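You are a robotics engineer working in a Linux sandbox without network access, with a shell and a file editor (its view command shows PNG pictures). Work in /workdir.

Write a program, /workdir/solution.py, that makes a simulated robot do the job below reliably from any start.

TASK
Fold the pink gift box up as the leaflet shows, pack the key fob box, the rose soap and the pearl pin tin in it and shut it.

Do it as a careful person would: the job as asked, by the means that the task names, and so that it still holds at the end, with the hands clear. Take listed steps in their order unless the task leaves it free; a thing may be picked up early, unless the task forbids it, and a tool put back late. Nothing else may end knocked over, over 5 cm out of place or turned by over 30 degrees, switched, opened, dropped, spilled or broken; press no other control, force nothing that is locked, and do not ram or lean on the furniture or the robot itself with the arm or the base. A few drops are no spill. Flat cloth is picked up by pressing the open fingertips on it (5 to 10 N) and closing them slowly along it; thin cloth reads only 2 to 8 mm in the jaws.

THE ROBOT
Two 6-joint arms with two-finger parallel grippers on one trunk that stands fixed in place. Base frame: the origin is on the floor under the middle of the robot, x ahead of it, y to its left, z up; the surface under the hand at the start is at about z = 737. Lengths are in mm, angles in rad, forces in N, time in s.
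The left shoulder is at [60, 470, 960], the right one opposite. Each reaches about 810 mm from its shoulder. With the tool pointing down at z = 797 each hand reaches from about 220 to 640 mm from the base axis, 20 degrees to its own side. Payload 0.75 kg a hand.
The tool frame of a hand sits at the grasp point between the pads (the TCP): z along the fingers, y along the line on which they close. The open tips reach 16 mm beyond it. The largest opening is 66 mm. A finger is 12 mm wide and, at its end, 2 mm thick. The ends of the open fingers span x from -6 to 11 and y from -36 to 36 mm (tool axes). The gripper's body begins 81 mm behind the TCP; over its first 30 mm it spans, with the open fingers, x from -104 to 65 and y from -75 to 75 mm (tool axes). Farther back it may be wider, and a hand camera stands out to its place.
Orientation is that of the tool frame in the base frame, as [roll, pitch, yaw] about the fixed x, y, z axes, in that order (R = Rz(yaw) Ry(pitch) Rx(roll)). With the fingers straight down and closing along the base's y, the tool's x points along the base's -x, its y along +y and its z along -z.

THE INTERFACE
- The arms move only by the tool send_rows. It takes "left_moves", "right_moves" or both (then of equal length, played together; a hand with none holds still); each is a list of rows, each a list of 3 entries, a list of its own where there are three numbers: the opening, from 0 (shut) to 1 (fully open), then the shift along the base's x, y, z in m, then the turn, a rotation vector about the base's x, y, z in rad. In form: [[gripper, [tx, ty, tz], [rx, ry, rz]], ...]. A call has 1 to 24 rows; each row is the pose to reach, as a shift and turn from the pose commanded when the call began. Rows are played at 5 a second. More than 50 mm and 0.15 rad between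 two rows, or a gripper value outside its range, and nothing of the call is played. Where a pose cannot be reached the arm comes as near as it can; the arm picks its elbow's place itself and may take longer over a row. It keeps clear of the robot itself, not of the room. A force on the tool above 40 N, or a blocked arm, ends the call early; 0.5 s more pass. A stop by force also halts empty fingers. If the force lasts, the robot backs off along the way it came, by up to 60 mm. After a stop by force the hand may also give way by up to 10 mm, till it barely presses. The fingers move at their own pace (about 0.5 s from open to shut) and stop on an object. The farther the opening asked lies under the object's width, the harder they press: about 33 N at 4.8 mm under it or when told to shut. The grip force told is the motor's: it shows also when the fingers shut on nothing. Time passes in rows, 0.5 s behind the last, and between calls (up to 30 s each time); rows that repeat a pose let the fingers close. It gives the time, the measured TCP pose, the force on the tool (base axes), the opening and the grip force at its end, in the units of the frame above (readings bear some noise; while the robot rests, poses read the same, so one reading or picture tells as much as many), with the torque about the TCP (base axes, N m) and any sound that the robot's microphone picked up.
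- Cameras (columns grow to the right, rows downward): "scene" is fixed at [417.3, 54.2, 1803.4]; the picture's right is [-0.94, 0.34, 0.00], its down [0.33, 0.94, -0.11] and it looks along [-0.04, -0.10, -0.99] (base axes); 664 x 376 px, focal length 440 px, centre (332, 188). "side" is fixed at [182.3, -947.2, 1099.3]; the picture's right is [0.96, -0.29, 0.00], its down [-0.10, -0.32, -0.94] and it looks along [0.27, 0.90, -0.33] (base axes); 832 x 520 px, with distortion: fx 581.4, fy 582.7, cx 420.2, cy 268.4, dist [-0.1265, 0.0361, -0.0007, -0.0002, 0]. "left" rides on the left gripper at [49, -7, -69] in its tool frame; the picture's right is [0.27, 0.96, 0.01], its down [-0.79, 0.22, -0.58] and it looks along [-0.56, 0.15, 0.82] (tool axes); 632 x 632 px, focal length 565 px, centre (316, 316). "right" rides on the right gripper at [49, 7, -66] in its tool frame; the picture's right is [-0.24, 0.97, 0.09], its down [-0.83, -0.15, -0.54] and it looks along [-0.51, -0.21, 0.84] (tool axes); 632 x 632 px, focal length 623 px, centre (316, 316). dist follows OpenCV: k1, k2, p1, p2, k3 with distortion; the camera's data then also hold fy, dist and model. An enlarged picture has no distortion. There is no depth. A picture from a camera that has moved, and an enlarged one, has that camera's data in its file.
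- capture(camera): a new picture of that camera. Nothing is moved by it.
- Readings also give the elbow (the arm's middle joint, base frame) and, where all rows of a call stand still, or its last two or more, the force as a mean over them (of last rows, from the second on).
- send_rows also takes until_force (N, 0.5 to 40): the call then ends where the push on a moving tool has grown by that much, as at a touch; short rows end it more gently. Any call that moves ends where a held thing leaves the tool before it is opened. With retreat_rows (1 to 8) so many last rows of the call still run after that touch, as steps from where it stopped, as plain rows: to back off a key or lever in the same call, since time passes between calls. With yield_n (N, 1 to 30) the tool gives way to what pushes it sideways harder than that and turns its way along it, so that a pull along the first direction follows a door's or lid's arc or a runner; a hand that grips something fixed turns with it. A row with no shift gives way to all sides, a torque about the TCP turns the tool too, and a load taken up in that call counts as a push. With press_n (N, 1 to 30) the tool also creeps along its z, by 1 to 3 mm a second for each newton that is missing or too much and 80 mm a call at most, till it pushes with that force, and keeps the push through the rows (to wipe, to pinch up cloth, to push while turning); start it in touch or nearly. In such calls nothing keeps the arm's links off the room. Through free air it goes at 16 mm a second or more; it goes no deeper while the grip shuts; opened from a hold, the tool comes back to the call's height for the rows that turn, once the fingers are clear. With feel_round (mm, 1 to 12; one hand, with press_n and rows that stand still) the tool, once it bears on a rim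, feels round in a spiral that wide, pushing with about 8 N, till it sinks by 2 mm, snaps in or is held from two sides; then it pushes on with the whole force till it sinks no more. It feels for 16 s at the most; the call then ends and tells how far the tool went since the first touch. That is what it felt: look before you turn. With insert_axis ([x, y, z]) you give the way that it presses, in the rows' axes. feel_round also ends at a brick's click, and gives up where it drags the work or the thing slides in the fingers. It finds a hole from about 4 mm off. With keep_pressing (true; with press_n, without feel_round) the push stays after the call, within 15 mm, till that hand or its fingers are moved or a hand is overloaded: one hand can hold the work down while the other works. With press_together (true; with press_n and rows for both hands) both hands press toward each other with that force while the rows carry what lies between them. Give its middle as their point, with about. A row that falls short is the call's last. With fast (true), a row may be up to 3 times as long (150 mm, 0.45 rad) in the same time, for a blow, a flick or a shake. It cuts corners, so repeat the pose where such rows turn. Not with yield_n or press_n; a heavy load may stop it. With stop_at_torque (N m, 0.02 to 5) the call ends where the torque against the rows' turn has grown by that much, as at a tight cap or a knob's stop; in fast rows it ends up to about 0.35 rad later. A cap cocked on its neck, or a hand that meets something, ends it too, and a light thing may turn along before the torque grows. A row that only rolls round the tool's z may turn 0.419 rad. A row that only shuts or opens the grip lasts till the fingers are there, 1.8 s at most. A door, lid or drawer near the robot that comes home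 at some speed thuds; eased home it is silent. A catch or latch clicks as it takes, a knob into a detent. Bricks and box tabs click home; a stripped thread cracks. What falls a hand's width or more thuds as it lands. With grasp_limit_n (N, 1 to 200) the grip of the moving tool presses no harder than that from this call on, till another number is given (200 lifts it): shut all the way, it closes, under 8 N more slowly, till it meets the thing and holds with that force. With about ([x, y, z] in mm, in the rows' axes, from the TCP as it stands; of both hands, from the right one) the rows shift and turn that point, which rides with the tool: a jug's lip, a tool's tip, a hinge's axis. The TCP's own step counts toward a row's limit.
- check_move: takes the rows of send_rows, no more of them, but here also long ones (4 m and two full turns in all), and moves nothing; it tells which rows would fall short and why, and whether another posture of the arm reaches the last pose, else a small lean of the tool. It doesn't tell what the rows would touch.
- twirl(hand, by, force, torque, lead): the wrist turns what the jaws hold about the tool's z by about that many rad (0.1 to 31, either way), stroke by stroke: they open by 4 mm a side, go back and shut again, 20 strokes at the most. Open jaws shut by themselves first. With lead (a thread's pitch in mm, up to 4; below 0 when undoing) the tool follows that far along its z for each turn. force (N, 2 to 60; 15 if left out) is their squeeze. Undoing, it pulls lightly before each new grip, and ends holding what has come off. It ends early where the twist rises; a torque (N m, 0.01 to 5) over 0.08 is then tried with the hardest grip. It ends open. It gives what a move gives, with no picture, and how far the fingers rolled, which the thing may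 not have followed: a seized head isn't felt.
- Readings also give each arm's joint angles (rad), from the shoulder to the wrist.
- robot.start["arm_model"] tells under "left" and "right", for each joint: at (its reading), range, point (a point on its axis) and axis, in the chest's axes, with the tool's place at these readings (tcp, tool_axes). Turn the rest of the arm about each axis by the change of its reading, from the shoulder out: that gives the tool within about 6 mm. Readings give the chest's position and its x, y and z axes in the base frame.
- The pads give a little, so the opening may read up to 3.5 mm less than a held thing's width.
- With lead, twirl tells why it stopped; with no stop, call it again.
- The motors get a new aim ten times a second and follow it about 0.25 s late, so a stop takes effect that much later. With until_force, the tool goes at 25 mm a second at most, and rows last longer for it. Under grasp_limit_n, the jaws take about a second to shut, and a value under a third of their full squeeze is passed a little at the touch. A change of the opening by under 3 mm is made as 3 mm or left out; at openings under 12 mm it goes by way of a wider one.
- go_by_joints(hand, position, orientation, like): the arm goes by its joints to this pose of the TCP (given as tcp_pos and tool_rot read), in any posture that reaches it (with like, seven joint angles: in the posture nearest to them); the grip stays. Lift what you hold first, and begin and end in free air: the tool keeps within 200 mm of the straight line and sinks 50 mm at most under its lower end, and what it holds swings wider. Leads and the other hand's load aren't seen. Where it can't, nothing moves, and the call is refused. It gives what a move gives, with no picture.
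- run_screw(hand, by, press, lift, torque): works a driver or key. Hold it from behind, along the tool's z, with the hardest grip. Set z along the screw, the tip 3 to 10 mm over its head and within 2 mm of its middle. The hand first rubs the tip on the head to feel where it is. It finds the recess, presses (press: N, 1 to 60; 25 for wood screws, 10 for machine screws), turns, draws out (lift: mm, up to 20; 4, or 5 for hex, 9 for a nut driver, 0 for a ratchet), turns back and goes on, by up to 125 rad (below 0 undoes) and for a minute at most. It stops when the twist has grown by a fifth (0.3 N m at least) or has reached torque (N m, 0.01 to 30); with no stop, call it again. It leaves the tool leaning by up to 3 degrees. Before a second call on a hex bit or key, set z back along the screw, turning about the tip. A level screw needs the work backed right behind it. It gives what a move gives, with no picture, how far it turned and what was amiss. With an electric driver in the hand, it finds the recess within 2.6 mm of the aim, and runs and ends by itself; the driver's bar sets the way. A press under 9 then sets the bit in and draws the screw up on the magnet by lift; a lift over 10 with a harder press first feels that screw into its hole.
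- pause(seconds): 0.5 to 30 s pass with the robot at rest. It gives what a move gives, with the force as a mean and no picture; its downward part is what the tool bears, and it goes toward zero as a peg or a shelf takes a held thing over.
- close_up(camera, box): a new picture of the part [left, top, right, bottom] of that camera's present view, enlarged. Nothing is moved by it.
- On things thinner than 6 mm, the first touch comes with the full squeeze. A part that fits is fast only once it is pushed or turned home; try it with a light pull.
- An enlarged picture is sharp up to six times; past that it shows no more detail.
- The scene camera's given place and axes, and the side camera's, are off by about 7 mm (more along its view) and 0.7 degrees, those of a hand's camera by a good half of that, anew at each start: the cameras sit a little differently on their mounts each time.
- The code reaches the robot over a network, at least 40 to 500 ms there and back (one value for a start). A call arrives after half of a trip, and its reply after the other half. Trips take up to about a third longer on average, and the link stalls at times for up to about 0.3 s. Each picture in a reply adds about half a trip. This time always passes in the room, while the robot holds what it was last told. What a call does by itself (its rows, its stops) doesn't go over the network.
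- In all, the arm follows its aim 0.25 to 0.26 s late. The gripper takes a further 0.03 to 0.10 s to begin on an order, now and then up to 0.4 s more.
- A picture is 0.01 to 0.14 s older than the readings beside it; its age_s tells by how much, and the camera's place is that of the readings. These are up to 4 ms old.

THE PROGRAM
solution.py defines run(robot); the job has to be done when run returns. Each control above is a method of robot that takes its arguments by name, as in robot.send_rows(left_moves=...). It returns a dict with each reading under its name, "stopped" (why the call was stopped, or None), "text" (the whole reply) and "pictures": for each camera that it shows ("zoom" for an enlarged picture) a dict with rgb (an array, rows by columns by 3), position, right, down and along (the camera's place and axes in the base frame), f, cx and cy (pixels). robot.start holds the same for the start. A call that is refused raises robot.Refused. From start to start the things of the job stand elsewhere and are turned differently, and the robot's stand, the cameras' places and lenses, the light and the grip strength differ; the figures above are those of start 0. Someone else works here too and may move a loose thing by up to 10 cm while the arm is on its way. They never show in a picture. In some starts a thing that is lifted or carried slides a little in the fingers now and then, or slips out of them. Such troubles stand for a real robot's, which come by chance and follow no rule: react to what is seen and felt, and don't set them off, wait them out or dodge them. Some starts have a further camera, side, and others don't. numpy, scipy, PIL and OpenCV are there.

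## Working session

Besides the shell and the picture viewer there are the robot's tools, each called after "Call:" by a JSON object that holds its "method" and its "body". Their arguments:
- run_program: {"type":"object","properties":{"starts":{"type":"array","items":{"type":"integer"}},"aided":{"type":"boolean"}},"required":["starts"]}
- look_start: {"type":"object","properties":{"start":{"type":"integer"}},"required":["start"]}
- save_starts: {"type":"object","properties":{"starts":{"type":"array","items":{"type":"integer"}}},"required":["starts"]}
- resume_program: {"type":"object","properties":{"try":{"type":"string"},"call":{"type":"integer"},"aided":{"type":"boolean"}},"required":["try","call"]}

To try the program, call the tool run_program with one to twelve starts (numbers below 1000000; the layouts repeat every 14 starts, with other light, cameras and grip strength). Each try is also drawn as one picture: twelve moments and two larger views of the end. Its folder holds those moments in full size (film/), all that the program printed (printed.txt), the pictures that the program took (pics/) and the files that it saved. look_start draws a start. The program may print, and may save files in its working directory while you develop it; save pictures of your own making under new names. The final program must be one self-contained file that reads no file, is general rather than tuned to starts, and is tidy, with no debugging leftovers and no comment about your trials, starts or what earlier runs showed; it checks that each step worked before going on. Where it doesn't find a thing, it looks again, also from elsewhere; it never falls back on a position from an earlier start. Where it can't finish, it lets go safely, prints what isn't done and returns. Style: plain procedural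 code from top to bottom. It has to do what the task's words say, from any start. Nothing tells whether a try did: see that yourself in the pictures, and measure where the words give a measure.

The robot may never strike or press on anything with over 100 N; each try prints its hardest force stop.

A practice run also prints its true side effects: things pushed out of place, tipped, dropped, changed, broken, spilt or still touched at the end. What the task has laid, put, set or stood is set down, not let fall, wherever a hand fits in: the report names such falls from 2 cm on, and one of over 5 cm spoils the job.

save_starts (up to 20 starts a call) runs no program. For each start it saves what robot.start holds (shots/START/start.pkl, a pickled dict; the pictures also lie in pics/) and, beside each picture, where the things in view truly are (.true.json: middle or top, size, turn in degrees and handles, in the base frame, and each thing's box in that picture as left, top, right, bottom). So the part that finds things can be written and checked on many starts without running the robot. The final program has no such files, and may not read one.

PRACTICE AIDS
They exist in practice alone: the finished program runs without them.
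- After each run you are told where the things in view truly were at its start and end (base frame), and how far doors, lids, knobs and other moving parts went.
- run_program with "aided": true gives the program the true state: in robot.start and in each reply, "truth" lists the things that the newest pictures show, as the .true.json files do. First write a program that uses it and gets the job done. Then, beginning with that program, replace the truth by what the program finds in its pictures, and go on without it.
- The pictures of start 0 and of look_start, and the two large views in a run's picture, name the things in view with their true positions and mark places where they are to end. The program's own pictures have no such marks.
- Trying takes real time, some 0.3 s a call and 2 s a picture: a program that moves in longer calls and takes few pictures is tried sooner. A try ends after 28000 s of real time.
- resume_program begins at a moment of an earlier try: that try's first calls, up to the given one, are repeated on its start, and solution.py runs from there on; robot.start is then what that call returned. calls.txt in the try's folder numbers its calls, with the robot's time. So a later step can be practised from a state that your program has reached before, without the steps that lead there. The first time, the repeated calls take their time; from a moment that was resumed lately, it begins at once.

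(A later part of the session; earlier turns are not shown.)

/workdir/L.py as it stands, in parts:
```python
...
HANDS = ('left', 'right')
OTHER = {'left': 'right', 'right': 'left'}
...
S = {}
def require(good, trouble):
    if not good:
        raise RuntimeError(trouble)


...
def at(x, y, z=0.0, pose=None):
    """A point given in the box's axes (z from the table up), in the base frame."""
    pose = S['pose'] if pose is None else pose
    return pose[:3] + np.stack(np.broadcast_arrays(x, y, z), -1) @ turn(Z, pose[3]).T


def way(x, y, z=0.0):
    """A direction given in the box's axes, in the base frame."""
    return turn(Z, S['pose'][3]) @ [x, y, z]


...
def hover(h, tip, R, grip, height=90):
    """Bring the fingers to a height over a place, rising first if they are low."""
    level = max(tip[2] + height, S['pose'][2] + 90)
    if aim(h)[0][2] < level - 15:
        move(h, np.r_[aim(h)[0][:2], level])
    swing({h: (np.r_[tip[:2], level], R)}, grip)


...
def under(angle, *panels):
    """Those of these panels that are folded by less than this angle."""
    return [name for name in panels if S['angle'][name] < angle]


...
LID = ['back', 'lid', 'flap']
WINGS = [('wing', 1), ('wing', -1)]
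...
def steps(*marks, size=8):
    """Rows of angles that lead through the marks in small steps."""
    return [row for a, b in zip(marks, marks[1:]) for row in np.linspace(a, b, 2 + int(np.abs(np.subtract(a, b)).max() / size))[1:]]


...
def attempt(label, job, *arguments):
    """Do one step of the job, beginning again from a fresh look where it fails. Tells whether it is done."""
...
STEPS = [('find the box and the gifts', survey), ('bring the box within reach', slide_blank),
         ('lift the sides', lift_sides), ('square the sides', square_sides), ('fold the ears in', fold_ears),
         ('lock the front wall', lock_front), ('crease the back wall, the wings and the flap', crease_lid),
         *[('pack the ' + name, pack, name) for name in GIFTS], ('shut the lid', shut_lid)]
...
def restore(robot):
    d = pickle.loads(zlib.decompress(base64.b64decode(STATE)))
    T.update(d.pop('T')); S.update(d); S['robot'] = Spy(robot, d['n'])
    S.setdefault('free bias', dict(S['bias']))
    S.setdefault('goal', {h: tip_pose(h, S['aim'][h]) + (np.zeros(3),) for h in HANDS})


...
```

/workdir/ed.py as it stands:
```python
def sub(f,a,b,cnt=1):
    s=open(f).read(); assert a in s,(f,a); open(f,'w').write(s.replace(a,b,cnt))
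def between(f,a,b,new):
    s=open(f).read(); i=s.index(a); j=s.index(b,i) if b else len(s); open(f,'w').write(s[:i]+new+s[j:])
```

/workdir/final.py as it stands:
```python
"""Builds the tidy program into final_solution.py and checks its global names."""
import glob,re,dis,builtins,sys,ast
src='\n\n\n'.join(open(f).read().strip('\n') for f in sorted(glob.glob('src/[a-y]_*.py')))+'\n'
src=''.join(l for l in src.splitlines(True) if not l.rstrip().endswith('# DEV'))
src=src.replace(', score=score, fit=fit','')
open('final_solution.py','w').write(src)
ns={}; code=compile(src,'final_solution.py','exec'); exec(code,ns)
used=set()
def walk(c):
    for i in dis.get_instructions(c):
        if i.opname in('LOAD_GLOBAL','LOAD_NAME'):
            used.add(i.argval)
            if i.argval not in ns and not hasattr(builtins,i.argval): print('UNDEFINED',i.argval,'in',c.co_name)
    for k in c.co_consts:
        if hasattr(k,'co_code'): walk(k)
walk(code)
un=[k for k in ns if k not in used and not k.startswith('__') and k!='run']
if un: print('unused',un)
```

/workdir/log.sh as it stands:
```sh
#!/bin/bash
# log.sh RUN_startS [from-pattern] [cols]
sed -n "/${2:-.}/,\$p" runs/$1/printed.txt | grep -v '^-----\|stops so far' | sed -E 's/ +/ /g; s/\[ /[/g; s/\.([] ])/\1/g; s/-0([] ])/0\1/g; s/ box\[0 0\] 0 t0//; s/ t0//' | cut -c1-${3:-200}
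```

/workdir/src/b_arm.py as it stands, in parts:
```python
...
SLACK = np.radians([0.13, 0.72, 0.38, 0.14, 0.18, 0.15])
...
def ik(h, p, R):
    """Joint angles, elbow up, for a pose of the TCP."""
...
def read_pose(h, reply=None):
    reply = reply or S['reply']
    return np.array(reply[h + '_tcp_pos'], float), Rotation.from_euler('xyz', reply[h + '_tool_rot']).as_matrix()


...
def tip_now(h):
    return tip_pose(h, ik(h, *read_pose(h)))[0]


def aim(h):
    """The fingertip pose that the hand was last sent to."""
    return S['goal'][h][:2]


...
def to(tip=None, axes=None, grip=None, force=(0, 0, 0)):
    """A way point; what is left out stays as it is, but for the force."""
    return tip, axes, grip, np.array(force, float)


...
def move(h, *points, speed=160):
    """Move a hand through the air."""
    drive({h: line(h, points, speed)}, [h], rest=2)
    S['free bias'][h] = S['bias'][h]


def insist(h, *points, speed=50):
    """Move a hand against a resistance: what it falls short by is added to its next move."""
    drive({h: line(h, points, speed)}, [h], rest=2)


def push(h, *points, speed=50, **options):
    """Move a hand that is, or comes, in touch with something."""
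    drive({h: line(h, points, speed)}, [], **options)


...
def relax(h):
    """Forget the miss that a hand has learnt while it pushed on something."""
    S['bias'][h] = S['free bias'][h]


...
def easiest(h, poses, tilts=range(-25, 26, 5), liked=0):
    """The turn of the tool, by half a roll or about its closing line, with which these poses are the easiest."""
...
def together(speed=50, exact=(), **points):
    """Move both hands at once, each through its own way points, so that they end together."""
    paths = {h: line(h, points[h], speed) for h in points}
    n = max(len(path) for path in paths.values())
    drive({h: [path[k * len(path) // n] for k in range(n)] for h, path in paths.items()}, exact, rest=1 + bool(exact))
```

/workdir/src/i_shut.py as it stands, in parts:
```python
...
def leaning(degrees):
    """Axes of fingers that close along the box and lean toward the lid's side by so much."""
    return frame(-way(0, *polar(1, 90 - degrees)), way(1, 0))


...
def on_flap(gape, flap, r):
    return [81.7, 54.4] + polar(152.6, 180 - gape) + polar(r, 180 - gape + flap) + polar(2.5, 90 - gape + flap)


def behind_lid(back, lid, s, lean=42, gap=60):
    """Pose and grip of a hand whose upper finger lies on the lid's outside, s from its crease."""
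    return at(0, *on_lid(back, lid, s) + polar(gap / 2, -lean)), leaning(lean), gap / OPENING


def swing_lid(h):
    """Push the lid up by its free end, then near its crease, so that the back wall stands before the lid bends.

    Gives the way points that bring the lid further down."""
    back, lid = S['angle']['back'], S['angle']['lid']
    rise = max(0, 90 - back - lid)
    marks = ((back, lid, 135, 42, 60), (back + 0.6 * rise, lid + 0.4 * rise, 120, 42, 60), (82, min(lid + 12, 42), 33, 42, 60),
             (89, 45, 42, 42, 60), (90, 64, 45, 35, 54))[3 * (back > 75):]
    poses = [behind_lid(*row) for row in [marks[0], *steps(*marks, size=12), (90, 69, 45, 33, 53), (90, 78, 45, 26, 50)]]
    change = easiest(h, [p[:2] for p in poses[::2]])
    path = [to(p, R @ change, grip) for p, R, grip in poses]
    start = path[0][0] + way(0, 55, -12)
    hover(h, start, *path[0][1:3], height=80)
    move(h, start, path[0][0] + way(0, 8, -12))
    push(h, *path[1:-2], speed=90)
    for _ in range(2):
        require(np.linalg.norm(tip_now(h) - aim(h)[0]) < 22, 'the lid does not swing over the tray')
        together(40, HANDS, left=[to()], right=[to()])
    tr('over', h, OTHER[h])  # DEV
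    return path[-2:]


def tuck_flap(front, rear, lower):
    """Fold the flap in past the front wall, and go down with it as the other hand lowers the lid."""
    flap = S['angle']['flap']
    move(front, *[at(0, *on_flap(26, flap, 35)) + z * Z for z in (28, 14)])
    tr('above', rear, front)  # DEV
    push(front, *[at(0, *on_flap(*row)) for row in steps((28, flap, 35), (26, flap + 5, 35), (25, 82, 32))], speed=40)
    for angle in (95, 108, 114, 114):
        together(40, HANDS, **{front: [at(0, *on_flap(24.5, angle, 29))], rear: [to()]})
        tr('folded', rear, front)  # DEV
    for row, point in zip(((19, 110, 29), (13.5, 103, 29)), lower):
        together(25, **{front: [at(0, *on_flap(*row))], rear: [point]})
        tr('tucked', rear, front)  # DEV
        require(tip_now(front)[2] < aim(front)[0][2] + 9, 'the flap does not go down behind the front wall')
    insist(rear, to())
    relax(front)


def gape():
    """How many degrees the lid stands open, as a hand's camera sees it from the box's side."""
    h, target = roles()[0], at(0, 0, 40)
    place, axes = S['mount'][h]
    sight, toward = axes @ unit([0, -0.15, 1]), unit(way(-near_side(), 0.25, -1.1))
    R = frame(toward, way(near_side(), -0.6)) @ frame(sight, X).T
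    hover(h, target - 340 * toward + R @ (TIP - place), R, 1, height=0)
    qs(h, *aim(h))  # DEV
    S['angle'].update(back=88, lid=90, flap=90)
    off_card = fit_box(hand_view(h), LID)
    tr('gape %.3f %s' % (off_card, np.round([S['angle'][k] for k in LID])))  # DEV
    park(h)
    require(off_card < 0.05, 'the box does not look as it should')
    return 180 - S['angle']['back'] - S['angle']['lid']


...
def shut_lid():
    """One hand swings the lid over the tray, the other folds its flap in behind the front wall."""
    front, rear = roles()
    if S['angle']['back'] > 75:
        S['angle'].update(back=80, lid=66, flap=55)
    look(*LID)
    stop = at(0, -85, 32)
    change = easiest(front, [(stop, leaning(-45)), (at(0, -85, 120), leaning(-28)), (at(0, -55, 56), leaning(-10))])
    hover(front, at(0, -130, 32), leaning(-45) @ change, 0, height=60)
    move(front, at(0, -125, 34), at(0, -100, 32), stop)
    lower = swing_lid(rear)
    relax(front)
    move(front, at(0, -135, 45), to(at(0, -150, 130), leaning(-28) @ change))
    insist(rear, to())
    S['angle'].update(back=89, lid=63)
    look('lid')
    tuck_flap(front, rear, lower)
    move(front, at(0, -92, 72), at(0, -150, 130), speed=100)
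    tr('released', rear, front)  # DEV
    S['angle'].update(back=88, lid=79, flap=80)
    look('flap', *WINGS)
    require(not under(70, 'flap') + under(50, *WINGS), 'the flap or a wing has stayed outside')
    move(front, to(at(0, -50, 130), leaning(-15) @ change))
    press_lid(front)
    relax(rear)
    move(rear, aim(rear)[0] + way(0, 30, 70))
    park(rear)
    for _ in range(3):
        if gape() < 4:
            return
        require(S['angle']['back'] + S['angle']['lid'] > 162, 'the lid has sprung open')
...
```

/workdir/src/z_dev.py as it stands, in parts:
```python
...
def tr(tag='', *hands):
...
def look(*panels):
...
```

```bash
cd /workdir; cat src/a_head.py src/b_arm.py src/g_lid.py; cat exp/m1.py
```

```text
"""Fold the pink mailer box, pack the three gifts and shut it."""
import re

import cv2
import numpy as np
from scipy.optimize import least_squares
from scipy.spatial.transform import Rotation

HANDS = ('left', 'right')
OTHER = {'left': 'right', 'right': 'left'}
X, Y, Z = np.eye(3)
TABLE = 737.0  # rough height of the table; the calibration finds the true one

# What the program knows at the moment: readings, commands, calibration, box.
S = {}


def require(good, trouble):
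    if not good:
        raise RuntimeError(trouble)


# ---------------------------------------------------------------- geometry

def unit(v):
    return np.asarray(v, float) / np.linalg.norm(v)


def rot(v):
    return cv2.Rodrigues(np.asarray(v, float))[0]


def rvec(R):
    return Rotation.from_matrix(R).as_rotvec()


def turn(axis, degrees):
    return rot(np.radians(degrees) * np.asarray(axis, float))


def cross(a, b):
    return np.array([a[1] * b[2] - a[2] * b[1], a[2] * b[0] - a[0] * b[2], a[0] * b[1] - a[1] * b[0]])


def frame(z, x):
    """Tool axes with the fingers along z and the tool's x as near to x as can be."""
    z = unit(z)
    x = unit(x - z * (z @ x))
    return np.column_stack([x, cross(z, x), z])


# ---------------------------------------------------------------- the arms

MIRROR = {'left': -1.0, 'right': 1.0}
SHOULDER = {'left': np.array([60.0, 470.0, 960.0]), 'right': np.array([60.0, -470.0, 960.0])}
UPPER, BEND, FORE, WRIST = 305.85, 0.1960, 300.0, 199.8
FLANGE = np.array([[0.0, 0.0, 1.0], [0.0, 1.0, 0.0], [-1.0, 0.0, 0.0]])
TIP = np.array([3.0, 0.0, 15.0])  # middle of the fingers' ends, in tool axes
OPENING = 66.0
# How far friction lets each joint trail its command, and how far it sags per N m.
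SLACK = np.radians([0.13, 0.72, 0.38, 0.14, 0.18, 0.15])
SAG = np.radians([0.0, 0.125, 0.14, 0.6, 0.28, 2.0])
STIFFNESS = np.array([100.0, 265.0, 227.0, 78.0, 37.0, 10.4])  # N m per rad


def fk(h, q):
    """TCP and tool axes for six joint angles."""
    R = rot(MIRROR[h] * q[0] * Z)
    p = SHOULDER[h] + R @ rot((q[1] + BEND) * Y)[:, 2] * UPPER
    R = R @ rot((q[1] + q[2] - np.pi / 2) * Y)
    p = p + R[:, 0] * FORE
    R = R @ rot(MIRROR[h] * q[3] * X) @ rot(q[4] * Y) @ rot(MIRROR[h] * q[5] * X)
    return p + R[:, 0] * WRIST, R @ FLANGE


def ik(h, p, R):
    """Joint angles, elbow up, for a pose of the TCP."""
    m = MIRROR[h]
    w = p - WRIST * R[:, 2] - SHOULDER[h]
    d = np.clip(np.linalg.norm(w), 50, UPPER + FORE - 0.01)
    yaw = np.arctan2(w[1], w[0])
    lean = np.arctan2(np.hypot(w[0], w[1]), w[2]) - np.arccos((UPPER**2 + d**2 - FORE**2) / (2 * UPPER * d)) - BEND
    elbow = np.pi - np.arccos((UPPER**2 + FORE**2 - d**2) / (2 * UPPER * FORE)) + BEND
    M = (rot(yaw * Z) @ rot((lean + elbow - np.pi / 2) * Y)).T @ R @ FLANGE.T
    return np.array([m * yaw, lean, elbow, m * np.arctan2(M[1, 0], -M[2, 0]),
                     np.arccos(np.clip(M[0, 0], -1, 1)), m * np.arctan2(M[0, 1], M[0, 2])])


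def sag(h, q):
    """How far the arm's weight turns each joint past its command."""
    def energy(q):
        p, R = fk(h, q)
        return 9.81e-3 * (1.35 * p[2] - 193.4 * R[2, 2] - 9 * R[2, 0] + 260 * np.cos(q[1] + BEND))
    here = energy(q)
    return SAG * np.array([0.0] + [(here - energy(q + 1e-4 * e)) / 1e-4 for e in np.eye(6)[1:]])


def read_pose(h, reply=None):
    reply = reply or S['reply']
    return np.array(reply[h + '_tcp_pos'], float), Rotation.from_euler('xyz', reply[h + '_tool_rot']).as_matrix()


def tip_pose(h, q):
    """True place of the fingertips, and the tool's axes, at these joint readings."""
    p, R = fk(h, q + S['offset'][h])
    return p + R @ TIP, R


def tip_joints(h, tip, R, force=None):
    """Joint readings for a fingertip pose; with a force, the aim that makes the tips press so there."""
    q = ik(h, tip - R @ TIP, R) - S['offset'][h]
    if force is None or not np.any(force):
        return q
    here = tip_pose(h, q)[0]
    levers = np.array([tip_pose(h, q + 1e-4 * e)[0] - here for e in np.eye(6)]) * 10
    return q + levers @ force / STIFFNESS


def tip_now(h):
    return tip_pose(h, ik(h, *read_pose(h)))[0]


def aim(h):
    """The fingertip pose that the hand was last sent to."""
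    return S['goal'][h][:2]


def take_over(h):
    """Make the hand's present pose the one that further moves begin from."""
    q = ik(h, *read_pose(h))
    S['aim'][h] = q
    S['drag'][h], S['bias'][h], S['free bias'][h] = np.zeros((3, 6))
    S['command'][h] = fk(h, q - 0.5 * sag(h, q))
    S['goal'][h] = tip_pose(h, q) + (np.zeros(3),)


def begin(robot):
    S.clear()
    S.update(robot=robot, reply=robot.start, aim={}, goal={}, drag={}, bias={}, command={}, mount={}, fingers={},
             offset={h: np.zeros(6) for h in HANDS}, grip={h: 1.0 for h in HANDS})
    S.update({'free bias': {}}, scene=np.zeros(6), whole=view_of(robot.start, 'scene'), table={}, gifts={},
             clicks=0, angle=dict.fromkeys(PANELS, 0.0))
    for h in HANDS:
        take_over(h)


def commands(h, path):
    """Poses to command so that the soft joints follow the path of (joints, grip, whether it bears down)."""
    out = []
    for q, grip, load in path:
        S['drag'][h] = np.clip(S['drag'][h] + (q - S['aim'][h]) / 6e-4, -1, 1)
        if load:
            S['drag'][h][1] = 1
        S['aim'][h], S['grip'][h] = q, grip
        out.append(fk(h, q - sag(h, q) + SLACK * S['drag'][h] - S['bias'][h]) + (grip,))
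    return out


def split_long_rows(poses, longest=48):
    """Put rows in between wherever a step is longer than the robot takes."""
    last = dict(S['command'])
    out = {h: [] for h in poses}
    for row in zip(*poses.values()):
        steps = [(p - last[h][0], rvec(R @ last[h][1].T)) for h, (p, R, _) in zip(poses, row)]
        n = 1 + int(max(max(np.linalg.norm(d) / longest, np.linalg.norm(w) / 0.145) for d, w in steps))
        for h, (p, R, grip), (d, w) in zip(poses, row, steps):
            out[h] += [(last[h][0] + d * k / n, rot(w * k / n) @ last[h][1], grip) for k in range(1, n + 1)]
            last[h] = p, R
    return out


def send(poses, **options):
    """One call of rows to these poses."""
    for h, part in poses.items():
        p0, R0 = S['command'][h]
        options[h + '_moves'] = [[float(g), ((p - p0) / 1000).tolist(), rvec(R @ R0.T).tolist()] for p, R, g in part]
        S['command'][h] = part[-1][:2]
    S['reply'] = S['robot'].send_rows(**options)
    S['clicks'] += S['reply']['text'].count('click')


def drive(paths, exact, rest=1, **options):
    """Play paths of the hands. The miss of the hands named in exact is learnt at the end.

    After a stop, a hand that only held on takes up its hold again; a stop of a moving hand is an error."""
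    n = max(len(path) for path in paths.values()) + rest
    poses = split_long_rows({h: commands(h, (path + path[-1:] * n)[:n]) for h, path in paths.items()})
    stops = 0
    while any(poses.values()):
        send({h: poses[h][:20] for h in poses}, **options)
        done, stopped = 20, S['reply']['stopped'] or ''
        short = [float(mm) + 50 * float(rad) for mm, rad in re.findall(r'short by ([\d.]+) mm and ([\d.]+)', S['reply']['text'])]
        if stopped:
            done, stops = int(re.search(r'row (\d+)', stopped + 'row 20')[1]), stops + 1
            idle = {h: [S['command'][h] + (S['grip'][h],)] for h in HANDS if h not in poses}
            S['command'] = {h: read_pose(h) for h in HANDS}
            if idle:
                send(split_long_rows(idle, 8))
        if stops > 2 or max(short, default=0) > 6 or 'left the tool' not in stopped and any(h + ' hand' in stopped for h in poses):
            for h in poses:
                take_over(h)
            raise RuntimeError(stopped or 'a pose is out of reach')
        poses = split_long_rows({h: poses[h][done:] for h in poses})
    for h in exact:
        S['bias'][h] = S['bias'][h] + 0.8 * (ik(h, *read_pose(h)) - S['aim'][h])


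def to(tip=None, axes=None, grip=None, force=(0, 0, 0)):
    """A way point; what is left out stays as it is, but for the force."""
    return tip, axes, grip, np.array(force, float)


def line(h, points, speed):
    """Path of (joints, grip) along straight lines through way points, or through places of the tips."""
    (p0, R0, f0), grip = S['goal'][h], S['grip'][h]
    path = []
    for point in points:
        p, R, g, f = point if isinstance(point, tuple) else to(point)
        p, R, grip = p0 if p is None else p, R0 if R is None else R, grip if g is None else g
        w = rvec(R @ R0.T)
        n = 1 + int(max(np.linalg.norm(p - p0) * 5 / speed, np.linalg.norm(w) / 0.13, np.linalg.norm(f - f0) / 6))
        for t in np.arange(1, n + 1) / n:
            path.append((tip_joints(h, p0 + (p - p0) * t, rot(w * t) @ R0, f0 + (f - f0) * t), grip, f[2] < 0))
        p0, R0, f0 = S['goal'][h] = p, R, f
    return path


def move(h, *points, speed=160):
    """Move a hand through the air."""
    drive({h: line(h, points, speed)}, [h], rest=2)
    S['free bias'][h] = S['bias'][h]


def insist(h, *points, speed=50):
    """Move a hand against a resistance: what it falls short by is added to its next move."""
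    drive({h: line(h, points, speed)}, [h], rest=2)


def push(h, *points, speed=50, **options):
    """Move a hand that is, or comes, in touch with something."""
    drive({h: line(h, points, speed)}, [], **options)


def effort(h):
    """The force at the fingertips that the learnt miss stands for."""
    q = S['aim'][h]
    levers = np.array([tip_pose(h, q + 1e-4 * e)[0] - tip_pose(h, q)[0] for e in np.eye(6)]) * 10
    return np.linalg.lstsq(levers, -S['bias'][h] * STIFFNESS, rcond=None)[0]


def relax(h):
    """Forget the miss that a hand has learnt while it pushed on something."""
    S['bias'][h] = S['free bias'][h]


def swing(goals, grip=None):
    """Take hands by their joints to poses (tip, axes) in the free air."""
    paths = {}
    for h, (tip, R) in goals.items():
        q0, q1 = S['aim'][h], tip_joints(h, tip, R)
        n = 2 + int(max(np.linalg.norm(tip - aim(h)[0]) / 38, np.abs(q1 - q0).max() / 0.12))
        paths[h] = [(q0 + (q1 - q0) * k / n, S['grip'][h] if grip is None else grip, False) for k in range(1, n + 1)]
        S['goal'][h] = tip, R, np.zeros(3)
    drive(paths, list(goals), rest=3)
    S['free bias'].update({h: S['bias'][h] for h in goals})


def heading(h, p):
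    """Level direction from a shoulder to a point."""
    return unit((p - SHOULDER[h]) * [1, 1, 0])


def park(*hands):
    """Take hands up and aside, out of the scene camera's view of the work."""
    places = {h: SHOULDER[h] + [230, -150 * MIRROR[h], 90] for h in hands}
    swing({h: (p, frame(-Z, -heading(h, p))) for h, p in places.items()})


def strain(h, tip, R):
    """0 for a pose that the arm takes with ease, over 1 for one that it should not be sent to."""
    q = np.degrees(tip_joints(h, tip, R))
    return max(0, (75 - q[2]) / 40, (q[2] - 150) / 18, (q[1] - 48) / 19, (40 - q[4]) / 24, (q[4] - 105) / 16,
               (abs(q[3]) - 90) / 50, (abs(q[5]) - 145) / 24)


def easiest(h, poses, tilts=range(-25, 26, 5), liked=0):
    """The turn of the tool, by half a roll or about its closing line, with which these poses are the easiest."""
    choices = []
    for roll in (0, 180):
        for tilt in tilts:
            change = turn(Y, tilt) @ turn(Z, roll)
            rolls = [tip_joints(h, p, R @ change)[5] for p, R in poses]
            worst = max(strain(h, p, R @ change) for p, R in poses) + 5 * (np.abs(np.diff(rolls + rolls[-1:])).max() > np.pi)
            choices.append((2 * worst**2 + abs(tilt - liked) / 60 + np.abs(rolls).mean() / 10, change))
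    return min(choices, key=lambda c: c[0])[1]


def together(speed=50, exact=(), **points):
    """Move both hands at once, each through its own way points, so that they end together."""
    paths = {h: line(h, points[h], speed) for h in points}
    n = max(len(path) for path in paths.values())
    drive({h: [path[k * len(path) // n] for k in range(n)] for h, path in paths.items()}, exact, rest=1 + bool(exact))


# ---------------------------------------------------------------- the lid

LID = ['back', 'lid', 'flap']
WINGS = [('wing', 1), ('wing', -1)]


def lid_pose(back, lid, flap, r):
    """Pose of fingers that hold the lid's flap from its free edge, r from its crease."""
    y, z = [81.7, 1.5] + polar(52.9, back) + polar(152.6, back + lid) + polar(r, back + lid + flap)
    return at(0, y, z), frame(-way(0, *polar(1, back + lid + flap)), way(1, 0))


def steps(*marks, size=8):
    """Rows of angles that lead through the marks in small steps."""
    return [row for a, b in zip(marks, marks[1:]) for row in np.linspace(a, b, 2 + int(np.abs(np.subtract(a, b)).max() / size))[1:]]


def carry_flap(h, change, *marks):
    push(h, *[to(p, R @ change) for p, R in [lid_pose(*m, 20) for m in steps(*marks)]], speed=120, rest=8)


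def raise_lid(h):
    """Tip the tray till the lid is off the table, take the lid by its flap, and pull the back wall upright."""
    tip, R = aim(OTHER[h])
    push(OTHER[h], to(tip + 6 * Z, turn(way(1, 0), 16) @ R))
    change = easiest(h, [lid_pose(*m, 20) for m in steps((14, 0, 21), (35, 0, 0), (98, 0, 0), size=15)])
    leaning = lid_pose(35, 0, 0, 20)[1] @ change

    def beneath(angle, r):
        return at(0, *([81.7, 1.5] + polar(r, angle) + polar(OPENING / 2, 125)))
    hover(h, beneath(10, 285), leaning, 1, height=60)
    move(h, beneath(10, 285))
    move(h, beneath(13, 225))
    push(OTHER[h], to(tip, R), to(force=-12 * Z))
    push(h, *[beneath(angle, 225) for angle in (20, 27, 35)], speed=100)
    push(h, to(lid_pose(36, 0, 0, 20)[0], grip=0), rest=4, speed=100)
    tr('pinch' + G(h), h)  # DEV
    carry_flap(h, change, (36, 0, 0), (98, 0, 0))
    for _ in range(2):
        insist(h, lid_pose(98, 0, 0, 25)[0])
    tr('up', h)  # DEV
    relax(h)
    carry_flap(h, change, (98, 0, 0), (42, 12, 0))
    let_go(h, 1, 60)
    S['angle'].update(back=35, lid=8)


def wing_frame(sx, back, lid, s=117):
    """A point of a wing's crease, and the directions along the lid, outward, and to the lid's inside."""
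    along = way(0, *polar(1, back + lid))
    return at(82.1 * sx, *([81.7, 1.5] + polar(52.9, back))) + s * along, along, way(sx, 0), way(0, *polar(1, back + lid + 90))


def twist_wing(h, sx):
    """Pinch a wing from the lid's free end and twist it right over to the lid's inside."""
    hinge, along, out, inward = wing_frame(sx, S['angle']['back'], S['angle']['lid'], 123)
    spokes = [polar(1, a) @ [out, inward] for a in np.linspace(max(0, S['angle']['wing', sx]), 180, 22)]
    poses = [(hinge + 33 * spoke, frame(-along, spoke)) for spoke in spokes]
    change = easiest(h, poses[::3], (-20, -15, -10), -20)
    path = [to(p, R @ change) for p, R in poses]
    hover(h, path[0][0] + 35 * along, path[0][1], 1, height=40)
    move(h, path[0][0] + 35 * along)
    move(h, path[0])
    push(h, to(grip=0), rest=3)
    push(h, *path[1:], speed=100, rest=10)
    tr('twisted' + G(h), h)  # DEV
    push(h, *path[:10:-1], speed=100)
    push(h, to(grip=0.4), to(), to(), aim(h)[0] + 30 * along + 5 * out, aim(h)[0] + 30 * along + 50 * out, speed=100)
    move(h, aim(h)[0] + 90 * Z)
    S['angle']['wing', sx] = 90


def fold_flap(h):
    """Pinch the lid's flap and crease it."""
    marks = [S['angle'][name] for name in LID], (30, 6, 45), (28, 4, 110)
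    change = easiest(h, [lid_pose(*m, 20) for m in steps(*marks, size=15)])
    tip, R = lid_pose(*marks[0], 62)
    hover(h, tip, R @ change, 1, height=0)
    move(h, lid_pose(*marks[0], 20)[0])
    push(h, to(grip=0), rest=3)
    tr('pinch' + G(h), h)  # DEV
    carry_flap(h, change, *marks)
    tr('flap' + G(h), h)  # DEV
    carry_flap(h, change, marks[-1], (36, 12, 62))
    push(h, to(grip=0.7), to(), to(), lid_pose(36, 12, 62, 70)[0], speed=100)
    S['angle']['flap'] = 58


def hold_tray(h, goal):
    """Hold the tray down by its double front wall, having drawn it to the goal."""
    if not 4 < width(h) < 13:
        hover(h, at(0, -78, 20), rocking_axes(h, at(0, -78, 20), way(0, -1), (-16, 0)), 0.6)
        move(h, at(0, -78, 20))
        push(h, to(grip=0), rest=4, grasp_limit_n=200)
        require(4 < width(h) < 13, 'the fingers do not hold the double wall')
    push(h, to())
    draw_to(goal, h)
    push(h, to(force=-12 * Z))
    look()


def crease_lid():
    """While the front hand holds the tray, raise the back wall and the lid, and crease the wings and the flap."""
    front, rear = roles()
    look('back', 'lid')
    if S['angle']['back'] + S['angle']['lid'] < 30:
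        hold_tray(front, station(360, 40))
        raise_lid(rear)
        park(rear)
        look('back', 'lid')
        require(S['angle']['back'] + S['angle']['lid'] > 30, 'the lid does not stay up')
    hold_tray(front, station(352, -18))
    for wing in under(72, *WINGS):
        twist_wing(rear, wing[1])
        park(rear)
        look('back', 'lid', wing)
    require(not under(72, *WINGS), 'a wing does not stay folded')
    if under(38, 'flap'):
        fold_flap(rear)
        park(rear)
        look(*LID)
        require(not under(38, 'flap'), 'the flap does not stay folded')
    hold_tray(front, station(356, -12 * np.sign(in_box(S['gifts'][FOB]['place'])[1])))
    let_go(front, 0.5)
    park(front)



def run(robot):
    if 'STATE' in globals(): restore(robot)
    else: dev_begin(robot); S['done'] = []
    for name, step in zip('cal slid lifted sides ears front lid fob soap tin shut'.split(), STEPS):
        if name not in S['done']:
            try:
                if not attempt(*step): break
            except Exception:
                import traceback; print(traceback.format_exc()); break
            S['done'].append(name); save(name)
            if name == globals().get('LAST'): break
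    print('END', S['done'][-1:], 'fails', S.get('fails', 0), {k: round(v) for k, v in SPENT.items()}, round(time.process_time())); print(' ' * 3000, '.')
```

```bash
cd /workdir; for s in 8 3; do ./log.sh 082_start$s "Could not shut" 190 | grep -v "^Could\|^ \[" | head -9; done; cat mk.sh; grep -n "wing" src/c_see.py src/d_cal.py src/e_track.py | head; sed -n '/^def look/,/^$/p;/^def hover/,/^$/p' src/*.py; cat src/z_dev.py | sed -n '/^def save/,/^def dev_begin/p'
```

```text
[538] LOOK [361 13 180] moved [2 2 1] err [2 0 1] bw 49(~65) lid 123(~52) flap 55(~58)
[544] FAILED in=102 bw=77 lid=56 Rw=90 box[-5 -1] -1 | l [-4.2 -86.3 32.4] e[-4.2 -1.3 0.4] F[3 -4 3] | r [-9.3 51.9 100.4] e[0 0 0] F[-4 -4 -3]
[('shut_lid', 1641), ('swing_lid', 1580), ('move', 230), ('drive', 202)]
[555] LOOK [366 -11 179] moved [5 -24 -2] err [1 -2 1] bw 43(~47) lid 125(~48) flap 55(~58)
[560] FAILED Rs=91 Lbe=88 bw=67 lid=54 Rw=79 box[-13 -6] 3 | l [-15.7 -91.6 32.4] e[-15.7 -6.6 0.4] F[4 -9 3] | r [-22.9 71.3 108.1] e[0 0 0] F[-4 2 0]
[('shut_lid', 1641), ('swing_lid', 1580), ('move', 230), ('drive', 202)]
[571] LOOK [376 -41 182] moved [10 -30 3] err [3 -2 1] bw 35(~48) lid 132(~48) flap 55(~58)
[576] FAILED Rs=89 Rbe=88 box[-18 -12] 1 | l [-21.4 -96.6 36.2] e[-21.4 -11.6 4.2] F[3 -8 1] | r [-28.8 86.1 77.3] e[0 0 0] F[-1 3 2]
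[('shut_lid', 1641), ('swing_lid', 1580), ('move', 230), ('drive', 202)]
[501] LOOK [354 19 181] moved [1 4 3] err [5 2 1] bw 48(~61) lid 137(~52) flap 55(~61)
[507] FAILED bw=90 lid=73 box[4 -2] -2 | l [-5.5 -86.9 28.1] e[-5.5 -1.9 -3.9] F[3 -10 4] | r [-11.1 48.8 82.2] e[0 0 0] F[-2 0 2]
[('shut_lid', 1641), ('swing_lid', 1580), ('move', 230), ('drive', 202)]
[518] LOOK [352 -12 178] moved [-3 -31 -3] err [3 1 0] bw 39(~47) lid 138(~52) flap 55(~61)
[523] FAILED lid=61 box[2 -5] -1 | l [-6.5 -89.9 30.2] e[-6.5 -4.9 -1.8] F[4 -10 3] | r [-8.8 51.9 81.1] e[0 0 0] F[0 2 4]
[('shut_lid', 1641), ('swing_lid', 1580), ('move', 230), ('drive', 202)]
[534] LOOK [350 -41 177] moved [-2 -29 -2] err [3 -2 1] bw 39(~48) lid 133(~51) flap 55(~61)
[539] FAILED Rs=90 Lbe=92 Rbe=88 bw=73 lid=56 box[-2 1] -1 | l [-7.5 -85.8 34 ] e[-7.5 -0.8 2 ] F[4 -6 2] | r [-9.5 64.5 104.2] e[0 0 0] F[-4 -1 -4]
[('shut_lid', 1641), ('swing_lid', 1580), ('move', 230), ('drive', 202)]
#!/bin/bash
# usage: mk.sh exp/file.py [state file]
cat src/[a-y]_*.py src/z_dev.py > L.py
cp L.py solution.py
if [ -n "$2" ]; then echo "STATE = '$(cat $2)'" >> solution.py; fi
cat $1 >> solution.py
python3 -m py_compile solution.py
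python3 final.py
src/d_cal.py:152:            swing({h: (tip, R)}, grip=1.0)
src/e_track.py:1:# ---------------------------------------------------------------- following the box as it is folded
src/e_track.py:17:    wing = np.array([p for p in OUTLINE if p[0] > 82 and 140 < p[1] < 285])
src/e_track.py:20:        panels['wing', sx] = ('lid', sx * X, 82.1, wing * [sx, 1])
def look(*panels):
    """Find with the scene camera where the box now is, and how far these panels are folded."""
    for margin in (30, 160, 30):
        corners = box_corners()
        view = scene_view(np.concatenate([corners + margin * d for d in (X, -X, Y, -Y)]))
        if margin > 100:
            card = card_cues(view)[0]
            S['pose'] = climb(lambda pose: card[draw_box(view, pose, S['angle']) > 0].sum(), S['pose'],
                              np.diag([1, 1, 0, 0.4])[[0, 1, 3]], ((120, 21), (60, 21), (30, 21), (10, 11)))
        elif fit_box(view, panels) < 0.03:
            return
    raise RuntimeError('the box does not look as it should')

def hover(h, tip, R, grip, height=90):
    """Bring the fingers to a height over a place, rising first if they are low."""
    level = max(tip[2] + height, S['pose'][2] + 90)
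    if aim(h)[0][2] < level - 15:
        move(h, np.r_[aim(h)[0][:2], level])
    swing({h: (np.r_[tip[:2], level], R)}, grip)

def look(*panels):
    before = S['pose']
    try:
        plain_look(*panels)
    finally:
        s = '[%d] LOOK %s moved %s' % (S['robot'].n, np.delete(S['pose'], 2).round(), np.delete(S['pose'] - before, 2).round())
        if 't0' in S:
            e = S['pose'] - true_pose(); e[3] = (e[3] + 180) % 360 - 180; s += ' err %s' % np.delete(e, 2).round()
        for k, v in KEYS.items():
            if v in panels: s += ' %s %.0f' % (SHORT[k], S['angle'][v]) + ('(%s%.0f)' % ('' if k in T['fresh'] else '~', T[k]['now']) if k in T else '')
        print(re.sub(r'\.(?=[ \]])', '', s))

def save(name):
    d = {k: v for k, v in S.items() if k not in ('robot', 'reply')}
    d['T'] = T; d['n'] = S['robot'].n
    d['reply'] = {k: v for k, v in S['reply'].items() if k != 'pictures'}
    open(name + '.state', 'w').write(base64.b64encode(zlib.compress(pickle.dumps(d))).decode())
    print('SAVED', name, 'call', d['n'])


def restore(robot):
    d = pickle.loads(zlib.decompress(base64.b64decode(STATE)))
    T.update(d.pop('T')); S.update(d); S['robot'] = Spy(robot, d['n'])
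    S.setdefault('free bias', dict(S['bias']))
    S.setdefault('goal', {h: tip_pose(h, S['aim'][h]) + (np.zeros(3),) for h in HANDS})


def dev_begin(robot):
```

```bash
cd /workdir; cat src/e_track.py; grep -n "together(\|insist(" src/*.py | cut -c1-150
```

```text
# ---------------------------------------------------------------- following the box as it is folded

def strip(half, start, end, end_half=None):
    return [(-half, start), (half, start), (end_half or half, end), (-(end_half or half), end)]


def list_panels():
    """Each panel of the blank: the panel it hangs on, the way out from its crease, that crease's distance, its outline."""
    panels = {'base': (None, Y, 0, strip(86.5, -81.6, 81.7)),
              'front': ('base', -Y, 81.6, strip(88, -81.6, -134.5)),
              'top': ('front', -Y, 134.5, strip(83.7, -134.5, -141.2)),
              'inner': ('top', -Y, 141.2, strip(83.7, -141.2, -193.5, 80.7)),
              'back': ('base', Y, 81.7, strip(86.5, 81.7, 134.6)),
              'lid': ('back', Y, 134.6, strip(82.1, 134.6, 287.2)),
              'flap': ('lid', Y, 287.2, strip(77.5, 287.2, 333.5, 66))}
    ear = np.array([(90, 78.3), (137.5, 78.3), (137.5, 119), (127.5, 138.3), (90, 138.3)])
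    wing = np.array([p for p in OUTLINE if p[0] > 82 and 140 < p[1] < 285])
    for sx in (1, -1):
        panels['side', sx] = ('base', sx * X, 86.5, np.array(strip(79.5, 86.5, 139.5))[:, ::-1] * [sx, 1])
        panels['wing', sx] = ('lid', sx * X, 82.1, wing * [sx, 1])
        for sy in (1, -1):
            panels['ear', sx, sy] = (('side', sx), sy * Y, 78.3, ear * [sx, sy])
    return {name: (parent, out, far, np.c_[outline, np.zeros(len(outline))]) for name, (parent, out, far, outline) in panels.items()}


def cut_edges(name):
    """Those edges of a panel that are no creases: the numbers of their two corners, and their outward normal."""
    corners = PANELS[name][3]
    creases = [p[1:3] for other, p in PANELS.items() if p[0] and name in (other, p[0])]
    edges = []
    for i in range(len(corners)):
        pair = [i, (i + 1) % len(corners)]
        if all(np.abs(corners[pair] @ out - far).max() > 1.5 for out, far in creases):
            normal = unit(cross(corners[pair[1]] - corners[i], Z))
            edges.append((pair, normal * np.sign(normal @ (corners[i] - corners.mean(0)))))
    return edges


PANELS = list_panels()
CUTS = {name: cut_edges(name) for name in PANELS}


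def folded(pose, angles):
    """For each panel its axes, and the corners of its two faces."""
    frames, shapes = {None: (turn(Z, pose[3]), pose[:3] + CARD / 2 * Z)}, {}
    for name, (parent, out, far, corners) in PANELS.items():
        R, p = frames[parent]
        bent = R @ turn(cross(out, Z), angles.get(name, 0))
        frames[name] = bent, p + (R - bent) @ out * far
        middle = corners @ bent.T + frames[name][1]
        shapes[name] = bent, np.array([middle + bent[:, 2], middle - bent[:, 2]])
    return shapes


def box_corners():
    return np.concatenate([faces[0] for _, faces in folded(S['pose'], S['angle']).values()])


def fine_pixels(view, points):
    return np.round(16 * np.clip(project(view, points), -4e3, 4e3)).astype(np.int32)


def draw_box(view, pose, angles):
    """The box as a camera would see it: 1 on the card's faces, 2 on its cut edges."""
    image = np.zeros(view['rgb'].shape[:2], np.uint8)
    for name, (R, faces) in sorted(folded(pose, angles).items(), key=lambda item: item[1][1][..., 2].mean()):
        uv, toward = fine_pixels(view, faces), unit(view['place'] - faces[0, 0]) @ R
        cv2.fillConvexPoly(image, cv2.convexHull(uv.reshape(-1, 2)), 1, shift=4)
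        for (i, j), normal in CUTS[name]:
            if normal @ toward > 0.55:
                cv2.fillConvexPoly(image, uv[[0, 0, 1, 1], [i, j, j, i]], 2, shift=4)
    return image


def card_cues(view):
    """How much each pixel looks like card (1) or table (-1), and how much like a cut edge."""
    scale = view['f'] / np.linalg.norm(view['place'] - S['pose'][:3])
    pink, grey = pinkness(view['rgb']), view['rgb'].min(2)
    low, high = np.percentile(pink, (10, 94))
    card = np.clip((2 * pink - low - high) / (high - low) * 1.3, -1, 1).astype(np.float32)
    neither = (np.abs(card) < 0.7) | (view['rgb'].max(2) < 0.47 * S['table'][view['camera']][1])
    known = 1 - cv2.morphologyEx(np.uint8(neither), cv2.MORPH_OPEN, disc(11 * scale + 4))
    ridge = cv2.morphologyEx(grey, cv2.MORPH_CLOSE, disc(4 * scale + 4)) - cv2.morphologyEx(grey, cv2.MORPH_OPEN, disc(4 * scale + 4))
    ridge = cv2.GaussianBlur(np.minimum(ridge / np.median(grey[card > 0.7]) / 0.4, 1), (0, 0), 0.8 * scale)
    return card * known, (ridge - 0.2) * cv2.erode(known, disc(5 * scale)), scale


def climb(score, start, moves, spans):
    """Search along each of the moves in turn, ever more finely, for the values with the best score."""
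    best = np.array(start, float)
    for span, count in spans:
        for move in moves:
            best = max((best + t * move for t in np.linspace(-span, span, count)), key=score)
    return best


def settle(differences, start, doubt, blurs):
    """The values near start that make pictures of differences the smallest, as they are blurred less and less."""
    def misses(v, blur):
        shrink = min(0.5, 1 / blur)
        small = [cv2.resize(image, None, fx=shrink, fy=shrink, interpolation=cv2.INTER_AREA) for image in differences(v)]
        return np.r_[np.ravel([cv2.GaussianBlur(image, (0, 0), blur * shrink) for image in small]) / shrink, 5 * (v - start) / doubt]
    best = np.array(start, float)
    for blur in blurs:
        for _ in range(3):
            steps = np.diag(doubt) * min(0.5, 0.1 * blur)
            slopes = np.array([misses(best + step, blur) - misses(best - step, blur) for step in steps]) / 2
            change = np.linalg.solve(slopes @ slopes.T, slopes @ misses(best, blur)) @ steps
            best = min((best - t * change for t in (0, 0.5, 1, 2, 3)), key=lambda v: np.sum(misses(v, blur)**2))
    return best


def fit_box(view, panels):
    """Fit the box's pose and these panels' angles to a picture. Tells how much of the model then lies off the card."""
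    card, ridge, scale = card_cues(view)
    if S['clicks']:  # gifts may now hide the tray's floor
        for cue in (card, ridge):
            cv2.fillConvexPoly(cue, fine_pixels(view, at(*np.transpose(strip(68, -68, 68)), TALL)), 0, shift=4)
    start = np.r_[np.delete(S['pose'], 2), [S['angle'][name] for name in panels]]

    def drawn(v):
        return draw_box(view, np.insert(v[:3], 2, S['pose'][2]), {**S['angle'], **dict(zip(panels, v[3:]))})

    def differences(v):
        image = drawn(v)
        return [((image > 0) * np.float32(2) - 1) * np.abs(card) - card, (ridge != 0) * ((image == 2) - np.maximum(ridge, 0))]

    def score(v):
        image = drawn(v)
        below = sum(max(0, -a) for name, a in zip(panels, v[3:]) if PANELS[name][0] == 'base')
        return (card[image > 0].sum() + 1.5 * ridge[image == 2].sum()) / scale**2 - 1.2 * np.abs(v - start)[3:].sum() - 50 * below
    doubt = np.r_[8, 8, 4, np.full(len(panels), 10)]
    best = settle(differences, start, doubt, scale * np.array([12, 5]))
    best = climb(score, best, np.eye(len(start))[3:], ((50, 27), (12, 11)))
    best = settle(differences, best, doubt, scale * np.array([4, 3, 2, 1.5]))
    S['pose'] = np.insert(best[:3], 2, S['pose'][2])
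    S['angle'].update(zip(panels, best[3:]))
    return np.mean(card[drawn(best) > 0] < -0.5)


def look(*panels):
    """Find with the scene camera where the box now is, and how far these panels are folded."""
    for margin in (30, 160, 30):
        corners = box_corners()
        view = scene_view(np.concatenate([corners + margin * d for d in (X, -X, Y, -Y)]))
        if margin > 100:
            card = card_cues(view)[0]
            S['pose'] = climb(lambda pose: card[draw_box(view, pose, S['angle']) > 0].sum(), S['pose'],
                              np.diag([1, 1, 0, 0.4])[[0, 1, 3]], ((120, 21), (60, 21), (30, 21), (10, 11)))
        elif fit_box(view, panels) < 0.03:
            return
    raise RuntimeError('the box does not look as it should')

src/b_arm.py:183:def insist(h, *points, speed=50):
src/b_arm.py:247:def together(speed=50, exact=(), **points):
src/f_fold.py:49:    together(80, **paths)
src/f_fold.py:51:        together(**{h: [to(aim(h)[0] + (ends[h] - tip_now(h)) * [1, 1, 0], force=S['goal'][h][2])] for h in hands})
src/f_fold.py:52:    together(**{h: [to(np.r_[tip_now(h)[:2], ends[h][2]], force=S['goal'][h][2])] for h in hands})
src/f_fold.py:71:            together(**{h: [spots[h], to(force=-7 * Z)] for h in HANDS})
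src/f_fold.py:73:        together(100, **{h: [to(), tip_now(h) + 10 * Z, tip_now(h) + 70 * Z] for h in HANDS})
src/f_fold.py:224:            insist(h, finger(a, 47))
src/f_fold.py:316:        insist(h, between(outer, inner))
src/f_fold.py:345:        insist(rear, fold(height - 4.5))
src/g_lid.py:41:        insist(h, lid_pose(98, 0, 0, 25)[0])
src/i_shut.py:39:        together(40, HANDS, left=[to()], right=[to()])
src/i_shut.py:51:        together(40, HANDS, **{front: [at(0, *on_flap(24.5, angle, 29))], rear: [to()]})
src/i_shut.py:54:        together(25, **{front: [at(0, *on_flap(*row))], rear: [point]})
src/i_shut.py:57:    insist(rear, to())
src/i_shut.py:80:        insist(h, at(0, -52, z))
src/i_shut.py:99:    insist(rear, to())
```

```bash
cd /workdir; cat > e.py <<'EOF'
from ed import *
f='src/b_arm.py'
sub(f,"""    for h in exact:
        S['bias'][h] = S['bias'][h] + 0.8 * (ik(h, *read_pose(h)) - S['aim'][h])
""","""    for h in exact:
        learn_miss(h)
""")
sub(f,"""def drive(paths""",'''def learn_miss(h):
    """Correct further commands by the hand's present miss. A joint that has not stirred takes up its slack first."""
    q, drag = ik(h, *read_pose(h)), S['drag'][h]
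    miss = 0.8 * (q - S['aim'][h])
    S['drag'][h] = np.where(np.abs(q - S['rest'][h]) < 8e-4, np.clip(drag - miss / SLACK, -1, 1), drag)
    S['bias'][h], S['rest'][h] = S['bias'][h] + miss + SLACK * (S['drag'][h] - drag), q


def drive(paths''')
sub(f,"""    S['aim'][h] = q
    S['drag'][h], S['bias']""","""    S['aim'][h] = S['rest'][h] = q
    S['drag'][h], S['bias']""")
sub(f,"aim={}, goal={},","aim={}, rest={}, goal={},")
sub('src/z_dev.py',"    S.setdefault('free bias'","    S.setdefault('rest', dict(S['aim']))\n    S.setdefault('free bias'")
f='src/i_shut.py'
between(f,"def swing_lid","def gape",'''def swing_lid(h):
    """Push the lid up by its free end, then near its crease, so that the back wall stands before the lid bends.

    A lid that is creased already is pushed right at the crease. Gives the way points that bring the lid further down."""
    back, lid = S['angle']['back'], S['angle']['lid']
    rise = max(0, 90 - back - lid)
    if lid < 25:
        marks = [(back, lid, 135, 42, 60), (back + 0.6 * rise, lid + 0.4 * rise, 120, 42, 60),
                 (82, lid + 12, 33, 42, 60), (89, 45, 42, 42, 60), (90, 64, 45, 35, 54)]
    else:
        marks = [(42, 45, 6, 50, 0), (88, 45, 2, 50, 0), (90, 52, 30, 42, 42), (90, 64, 45, 35, 54)]
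    poses = [behind_lid(*row) for row in [marks[0], *steps(*marks, size=12), (90, 69, 45, 33, 53), (90, 78, 45, 26, 50)]]
    change = easiest(h, [p[:2] for p in poses[::2]])
    path = [to(p, R @ change, grip) for p, R, grip in poses]
    start = path[0][0] + way(0, 55, -12)
    hover(h, start, *path[0][1:3], height=80)
    move(h, start, path[0][0] + way(0, 8, -12 * (lid < 25)))
    push(h, *path[1:-2], speed=90)
    for _ in range(2):
        require(np.linalg.norm(tip_now(h) - aim(h)[0]) < 22, 'the lid does not swing over the tray')
        together(40, HANDS, left=[to()], right=[to()])
    tr('over', h, OTHER[h])  # DEV
    S['angle'].update(back=90, lid=64)
    return path[-3:]


def tuck_flap(front, rear, lowering):
    """Fold the flap in past the front wall, and go down with it as the other hand lowers the lid.

    Tells whether the flap and the wings are then inside."""
    insist(rear, lowering[0])
    move(front, *[at(0, *on_flap(26, 56, 35)) + z * Z for z in (28, 14)])
    tr('above', rear, front)  # DEV
    push(front, *[at(0, *on_flap(*row)) for row in steps((28, 56, 35), (26, 61, 35), (25, 82, 32))], speed=40)
    for angle in (95, 108, 114, 114):
        together(40, HANDS, **{front: [at(0, *on_flap(24.5, angle, 29))], rear: [to()]})
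    tr('folded', rear, front)  # DEV
    for row, point in zip(((19, 110, 29), (13.5, 103, 29)), lowering[1:]):
        together(25, **{front: [at(0, *on_flap(*row))], rear: [point]})
        tr('tucked', rear, front)  # DEV
        if tip_now(front)[2] > aim(front)[0][2] + 9:
            break
    insist(rear, to())
    push(rear, to())
    relax(front)
    move(front, at(0, -92, 72), at(0, -150, 130), speed=100)
    tr('released', rear, front)  # DEV
    S['angle'].update(back=88, lid=79, flap=80)
    look('flap', *WINGS)
    return not under(70, 'flap') + under(50, *WINGS)


''')
between(f,"    if S['angle']['back'] > 75:","    stop = at","""    if S['angle']['lid'] < 25:
        look(*LID)
    else:
        S['angle'].update(back=55, lid=48, flap=56)
        look('back')
""")
between(f,"    lower = swing_lid","    move(front, to(at(0, -50, 130)","""    lowering, pose = swing_lid(rear), S['pose']
    relax(front)
    move(front, at(0, -135, 45), to(at(0, -150, 130), leaning(-28) @ change))
    for give in (3, 6, 3):  # how far the box is taken to give way, with the hand behind it
        S['pose'] = pose + np.r_[way(0, give), 0]
        if tuck_flap(front, rear, lowering):
            break
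    else:
        raise RuntimeError('the flap or a wing stays outside')
""")
EOF
python3 e.py; cat ed.py; sed -n '/^def shut_lid/,$p' src/i_shut.py; grep -n "FAILED\|LOOK" runs/082_start7/printed.txt | tail -8 | cut -c1-60
```

```text
def sub(f,a,b,cnt=1):
    s=open(f).read(); assert a in s,(f,a); open(f,'w').write(s.replace(a,b,cnt))
def between(f,a,b,new):
    s=open(f).read(); i=s.index(a); j=s.index(b,i) if b else len(s); open(f,'w').write(s[:i]+new+s[j:])
def shut_lid():
    """One hand swings the lid over the tray, the other folds its flap in behind the front wall."""
    front, rear = roles()
    if S['angle']['lid'] < 25:
        look(*LID)
    else:
        S['angle'].update(back=55, lid=48, flap=56)
        look('back')
    stop = at(0, -85, 32)
    change = easiest(front, [(stop, leaning(-45)), (at(0, -85, 120), leaning(-28)), (at(0, -55, 56), leaning(-10))])
    hover(front, at(0, -130, 32), leaning(-45) @ change, 0, height=60)
    move(front, at(0, -125, 34), at(0, -100, 32), stop)
    lowering, pose = swing_lid(rear), S['pose']
    relax(front)
    move(front, at(0, -135, 45), to(at(0, -150, 130), leaning(-28) @ change))
    for give in (3, 6, 3):  # how far the box is taken to give way, with the hand behind it
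        S['pose'] = pose + np.r_[way(0, give), 0]
        if tuck_flap(front, rear, lowering):
            break
    else:
        raise RuntimeError('the flap or a wing stays outside')
    move(front, to(at(0, -50, 130), leaning(-15) @ change))
    press_lid(front)
    relax(rear)
    move(rear, aim(rear)[0] + way(0, 30, 70))
    park(rear)
    for _ in range(3):
        if gape() < 4:
            return
        require(S['angle']['back'] + S['angle']['lid'] > 162, 'the lid has sprung open')
        hover(front, at(0, -52, 130), leaning(-15) @ change, 0, height=0)
        press_lid(front)
    raise RuntimeError('the lid stays ajar')


156:[561] LOOK [357  11 181] moved [-1  3  1] err [2 1 0] bw
158:[571] LOOK [357  22 184] moved [ 0 11  3] err [-1  9  3]
167:[582] LOOK [360  12 181] moved [  3 -10  -3] err [1 2 0]
168:[582] FAILED  box[1. 2.] -0 t0 | l [   6.5 -158.3  133. 
171:[593] LOOK [359  14 181] moved [-1  2 -1] err [ 1  0 -0]
172:[598] FAILED Lbe=96 Rbe=96 bw=66 lid=57 box[-19. -14.] 4
175:[609] LOOK [365  -8 179] moved [  7 -22  -1] err [ 1  2 
177:[615] FAILED  box[-21. -17.] 4 t0 | l [ -19.5 -102.    3
```

```bash
cd /workdir; cat > exp/r1.py <<'EOF'

def run(robot):
    restore(robot)
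    S['angle'].update(back=88, lid=79, flap=56)
    print('END', attempt(*STEPS[-1])); print(' ' * 3000, '.')
EOF
./mk.sh exp/r1.py runs/082_start7/tin.state
```

```text
(no output)
```

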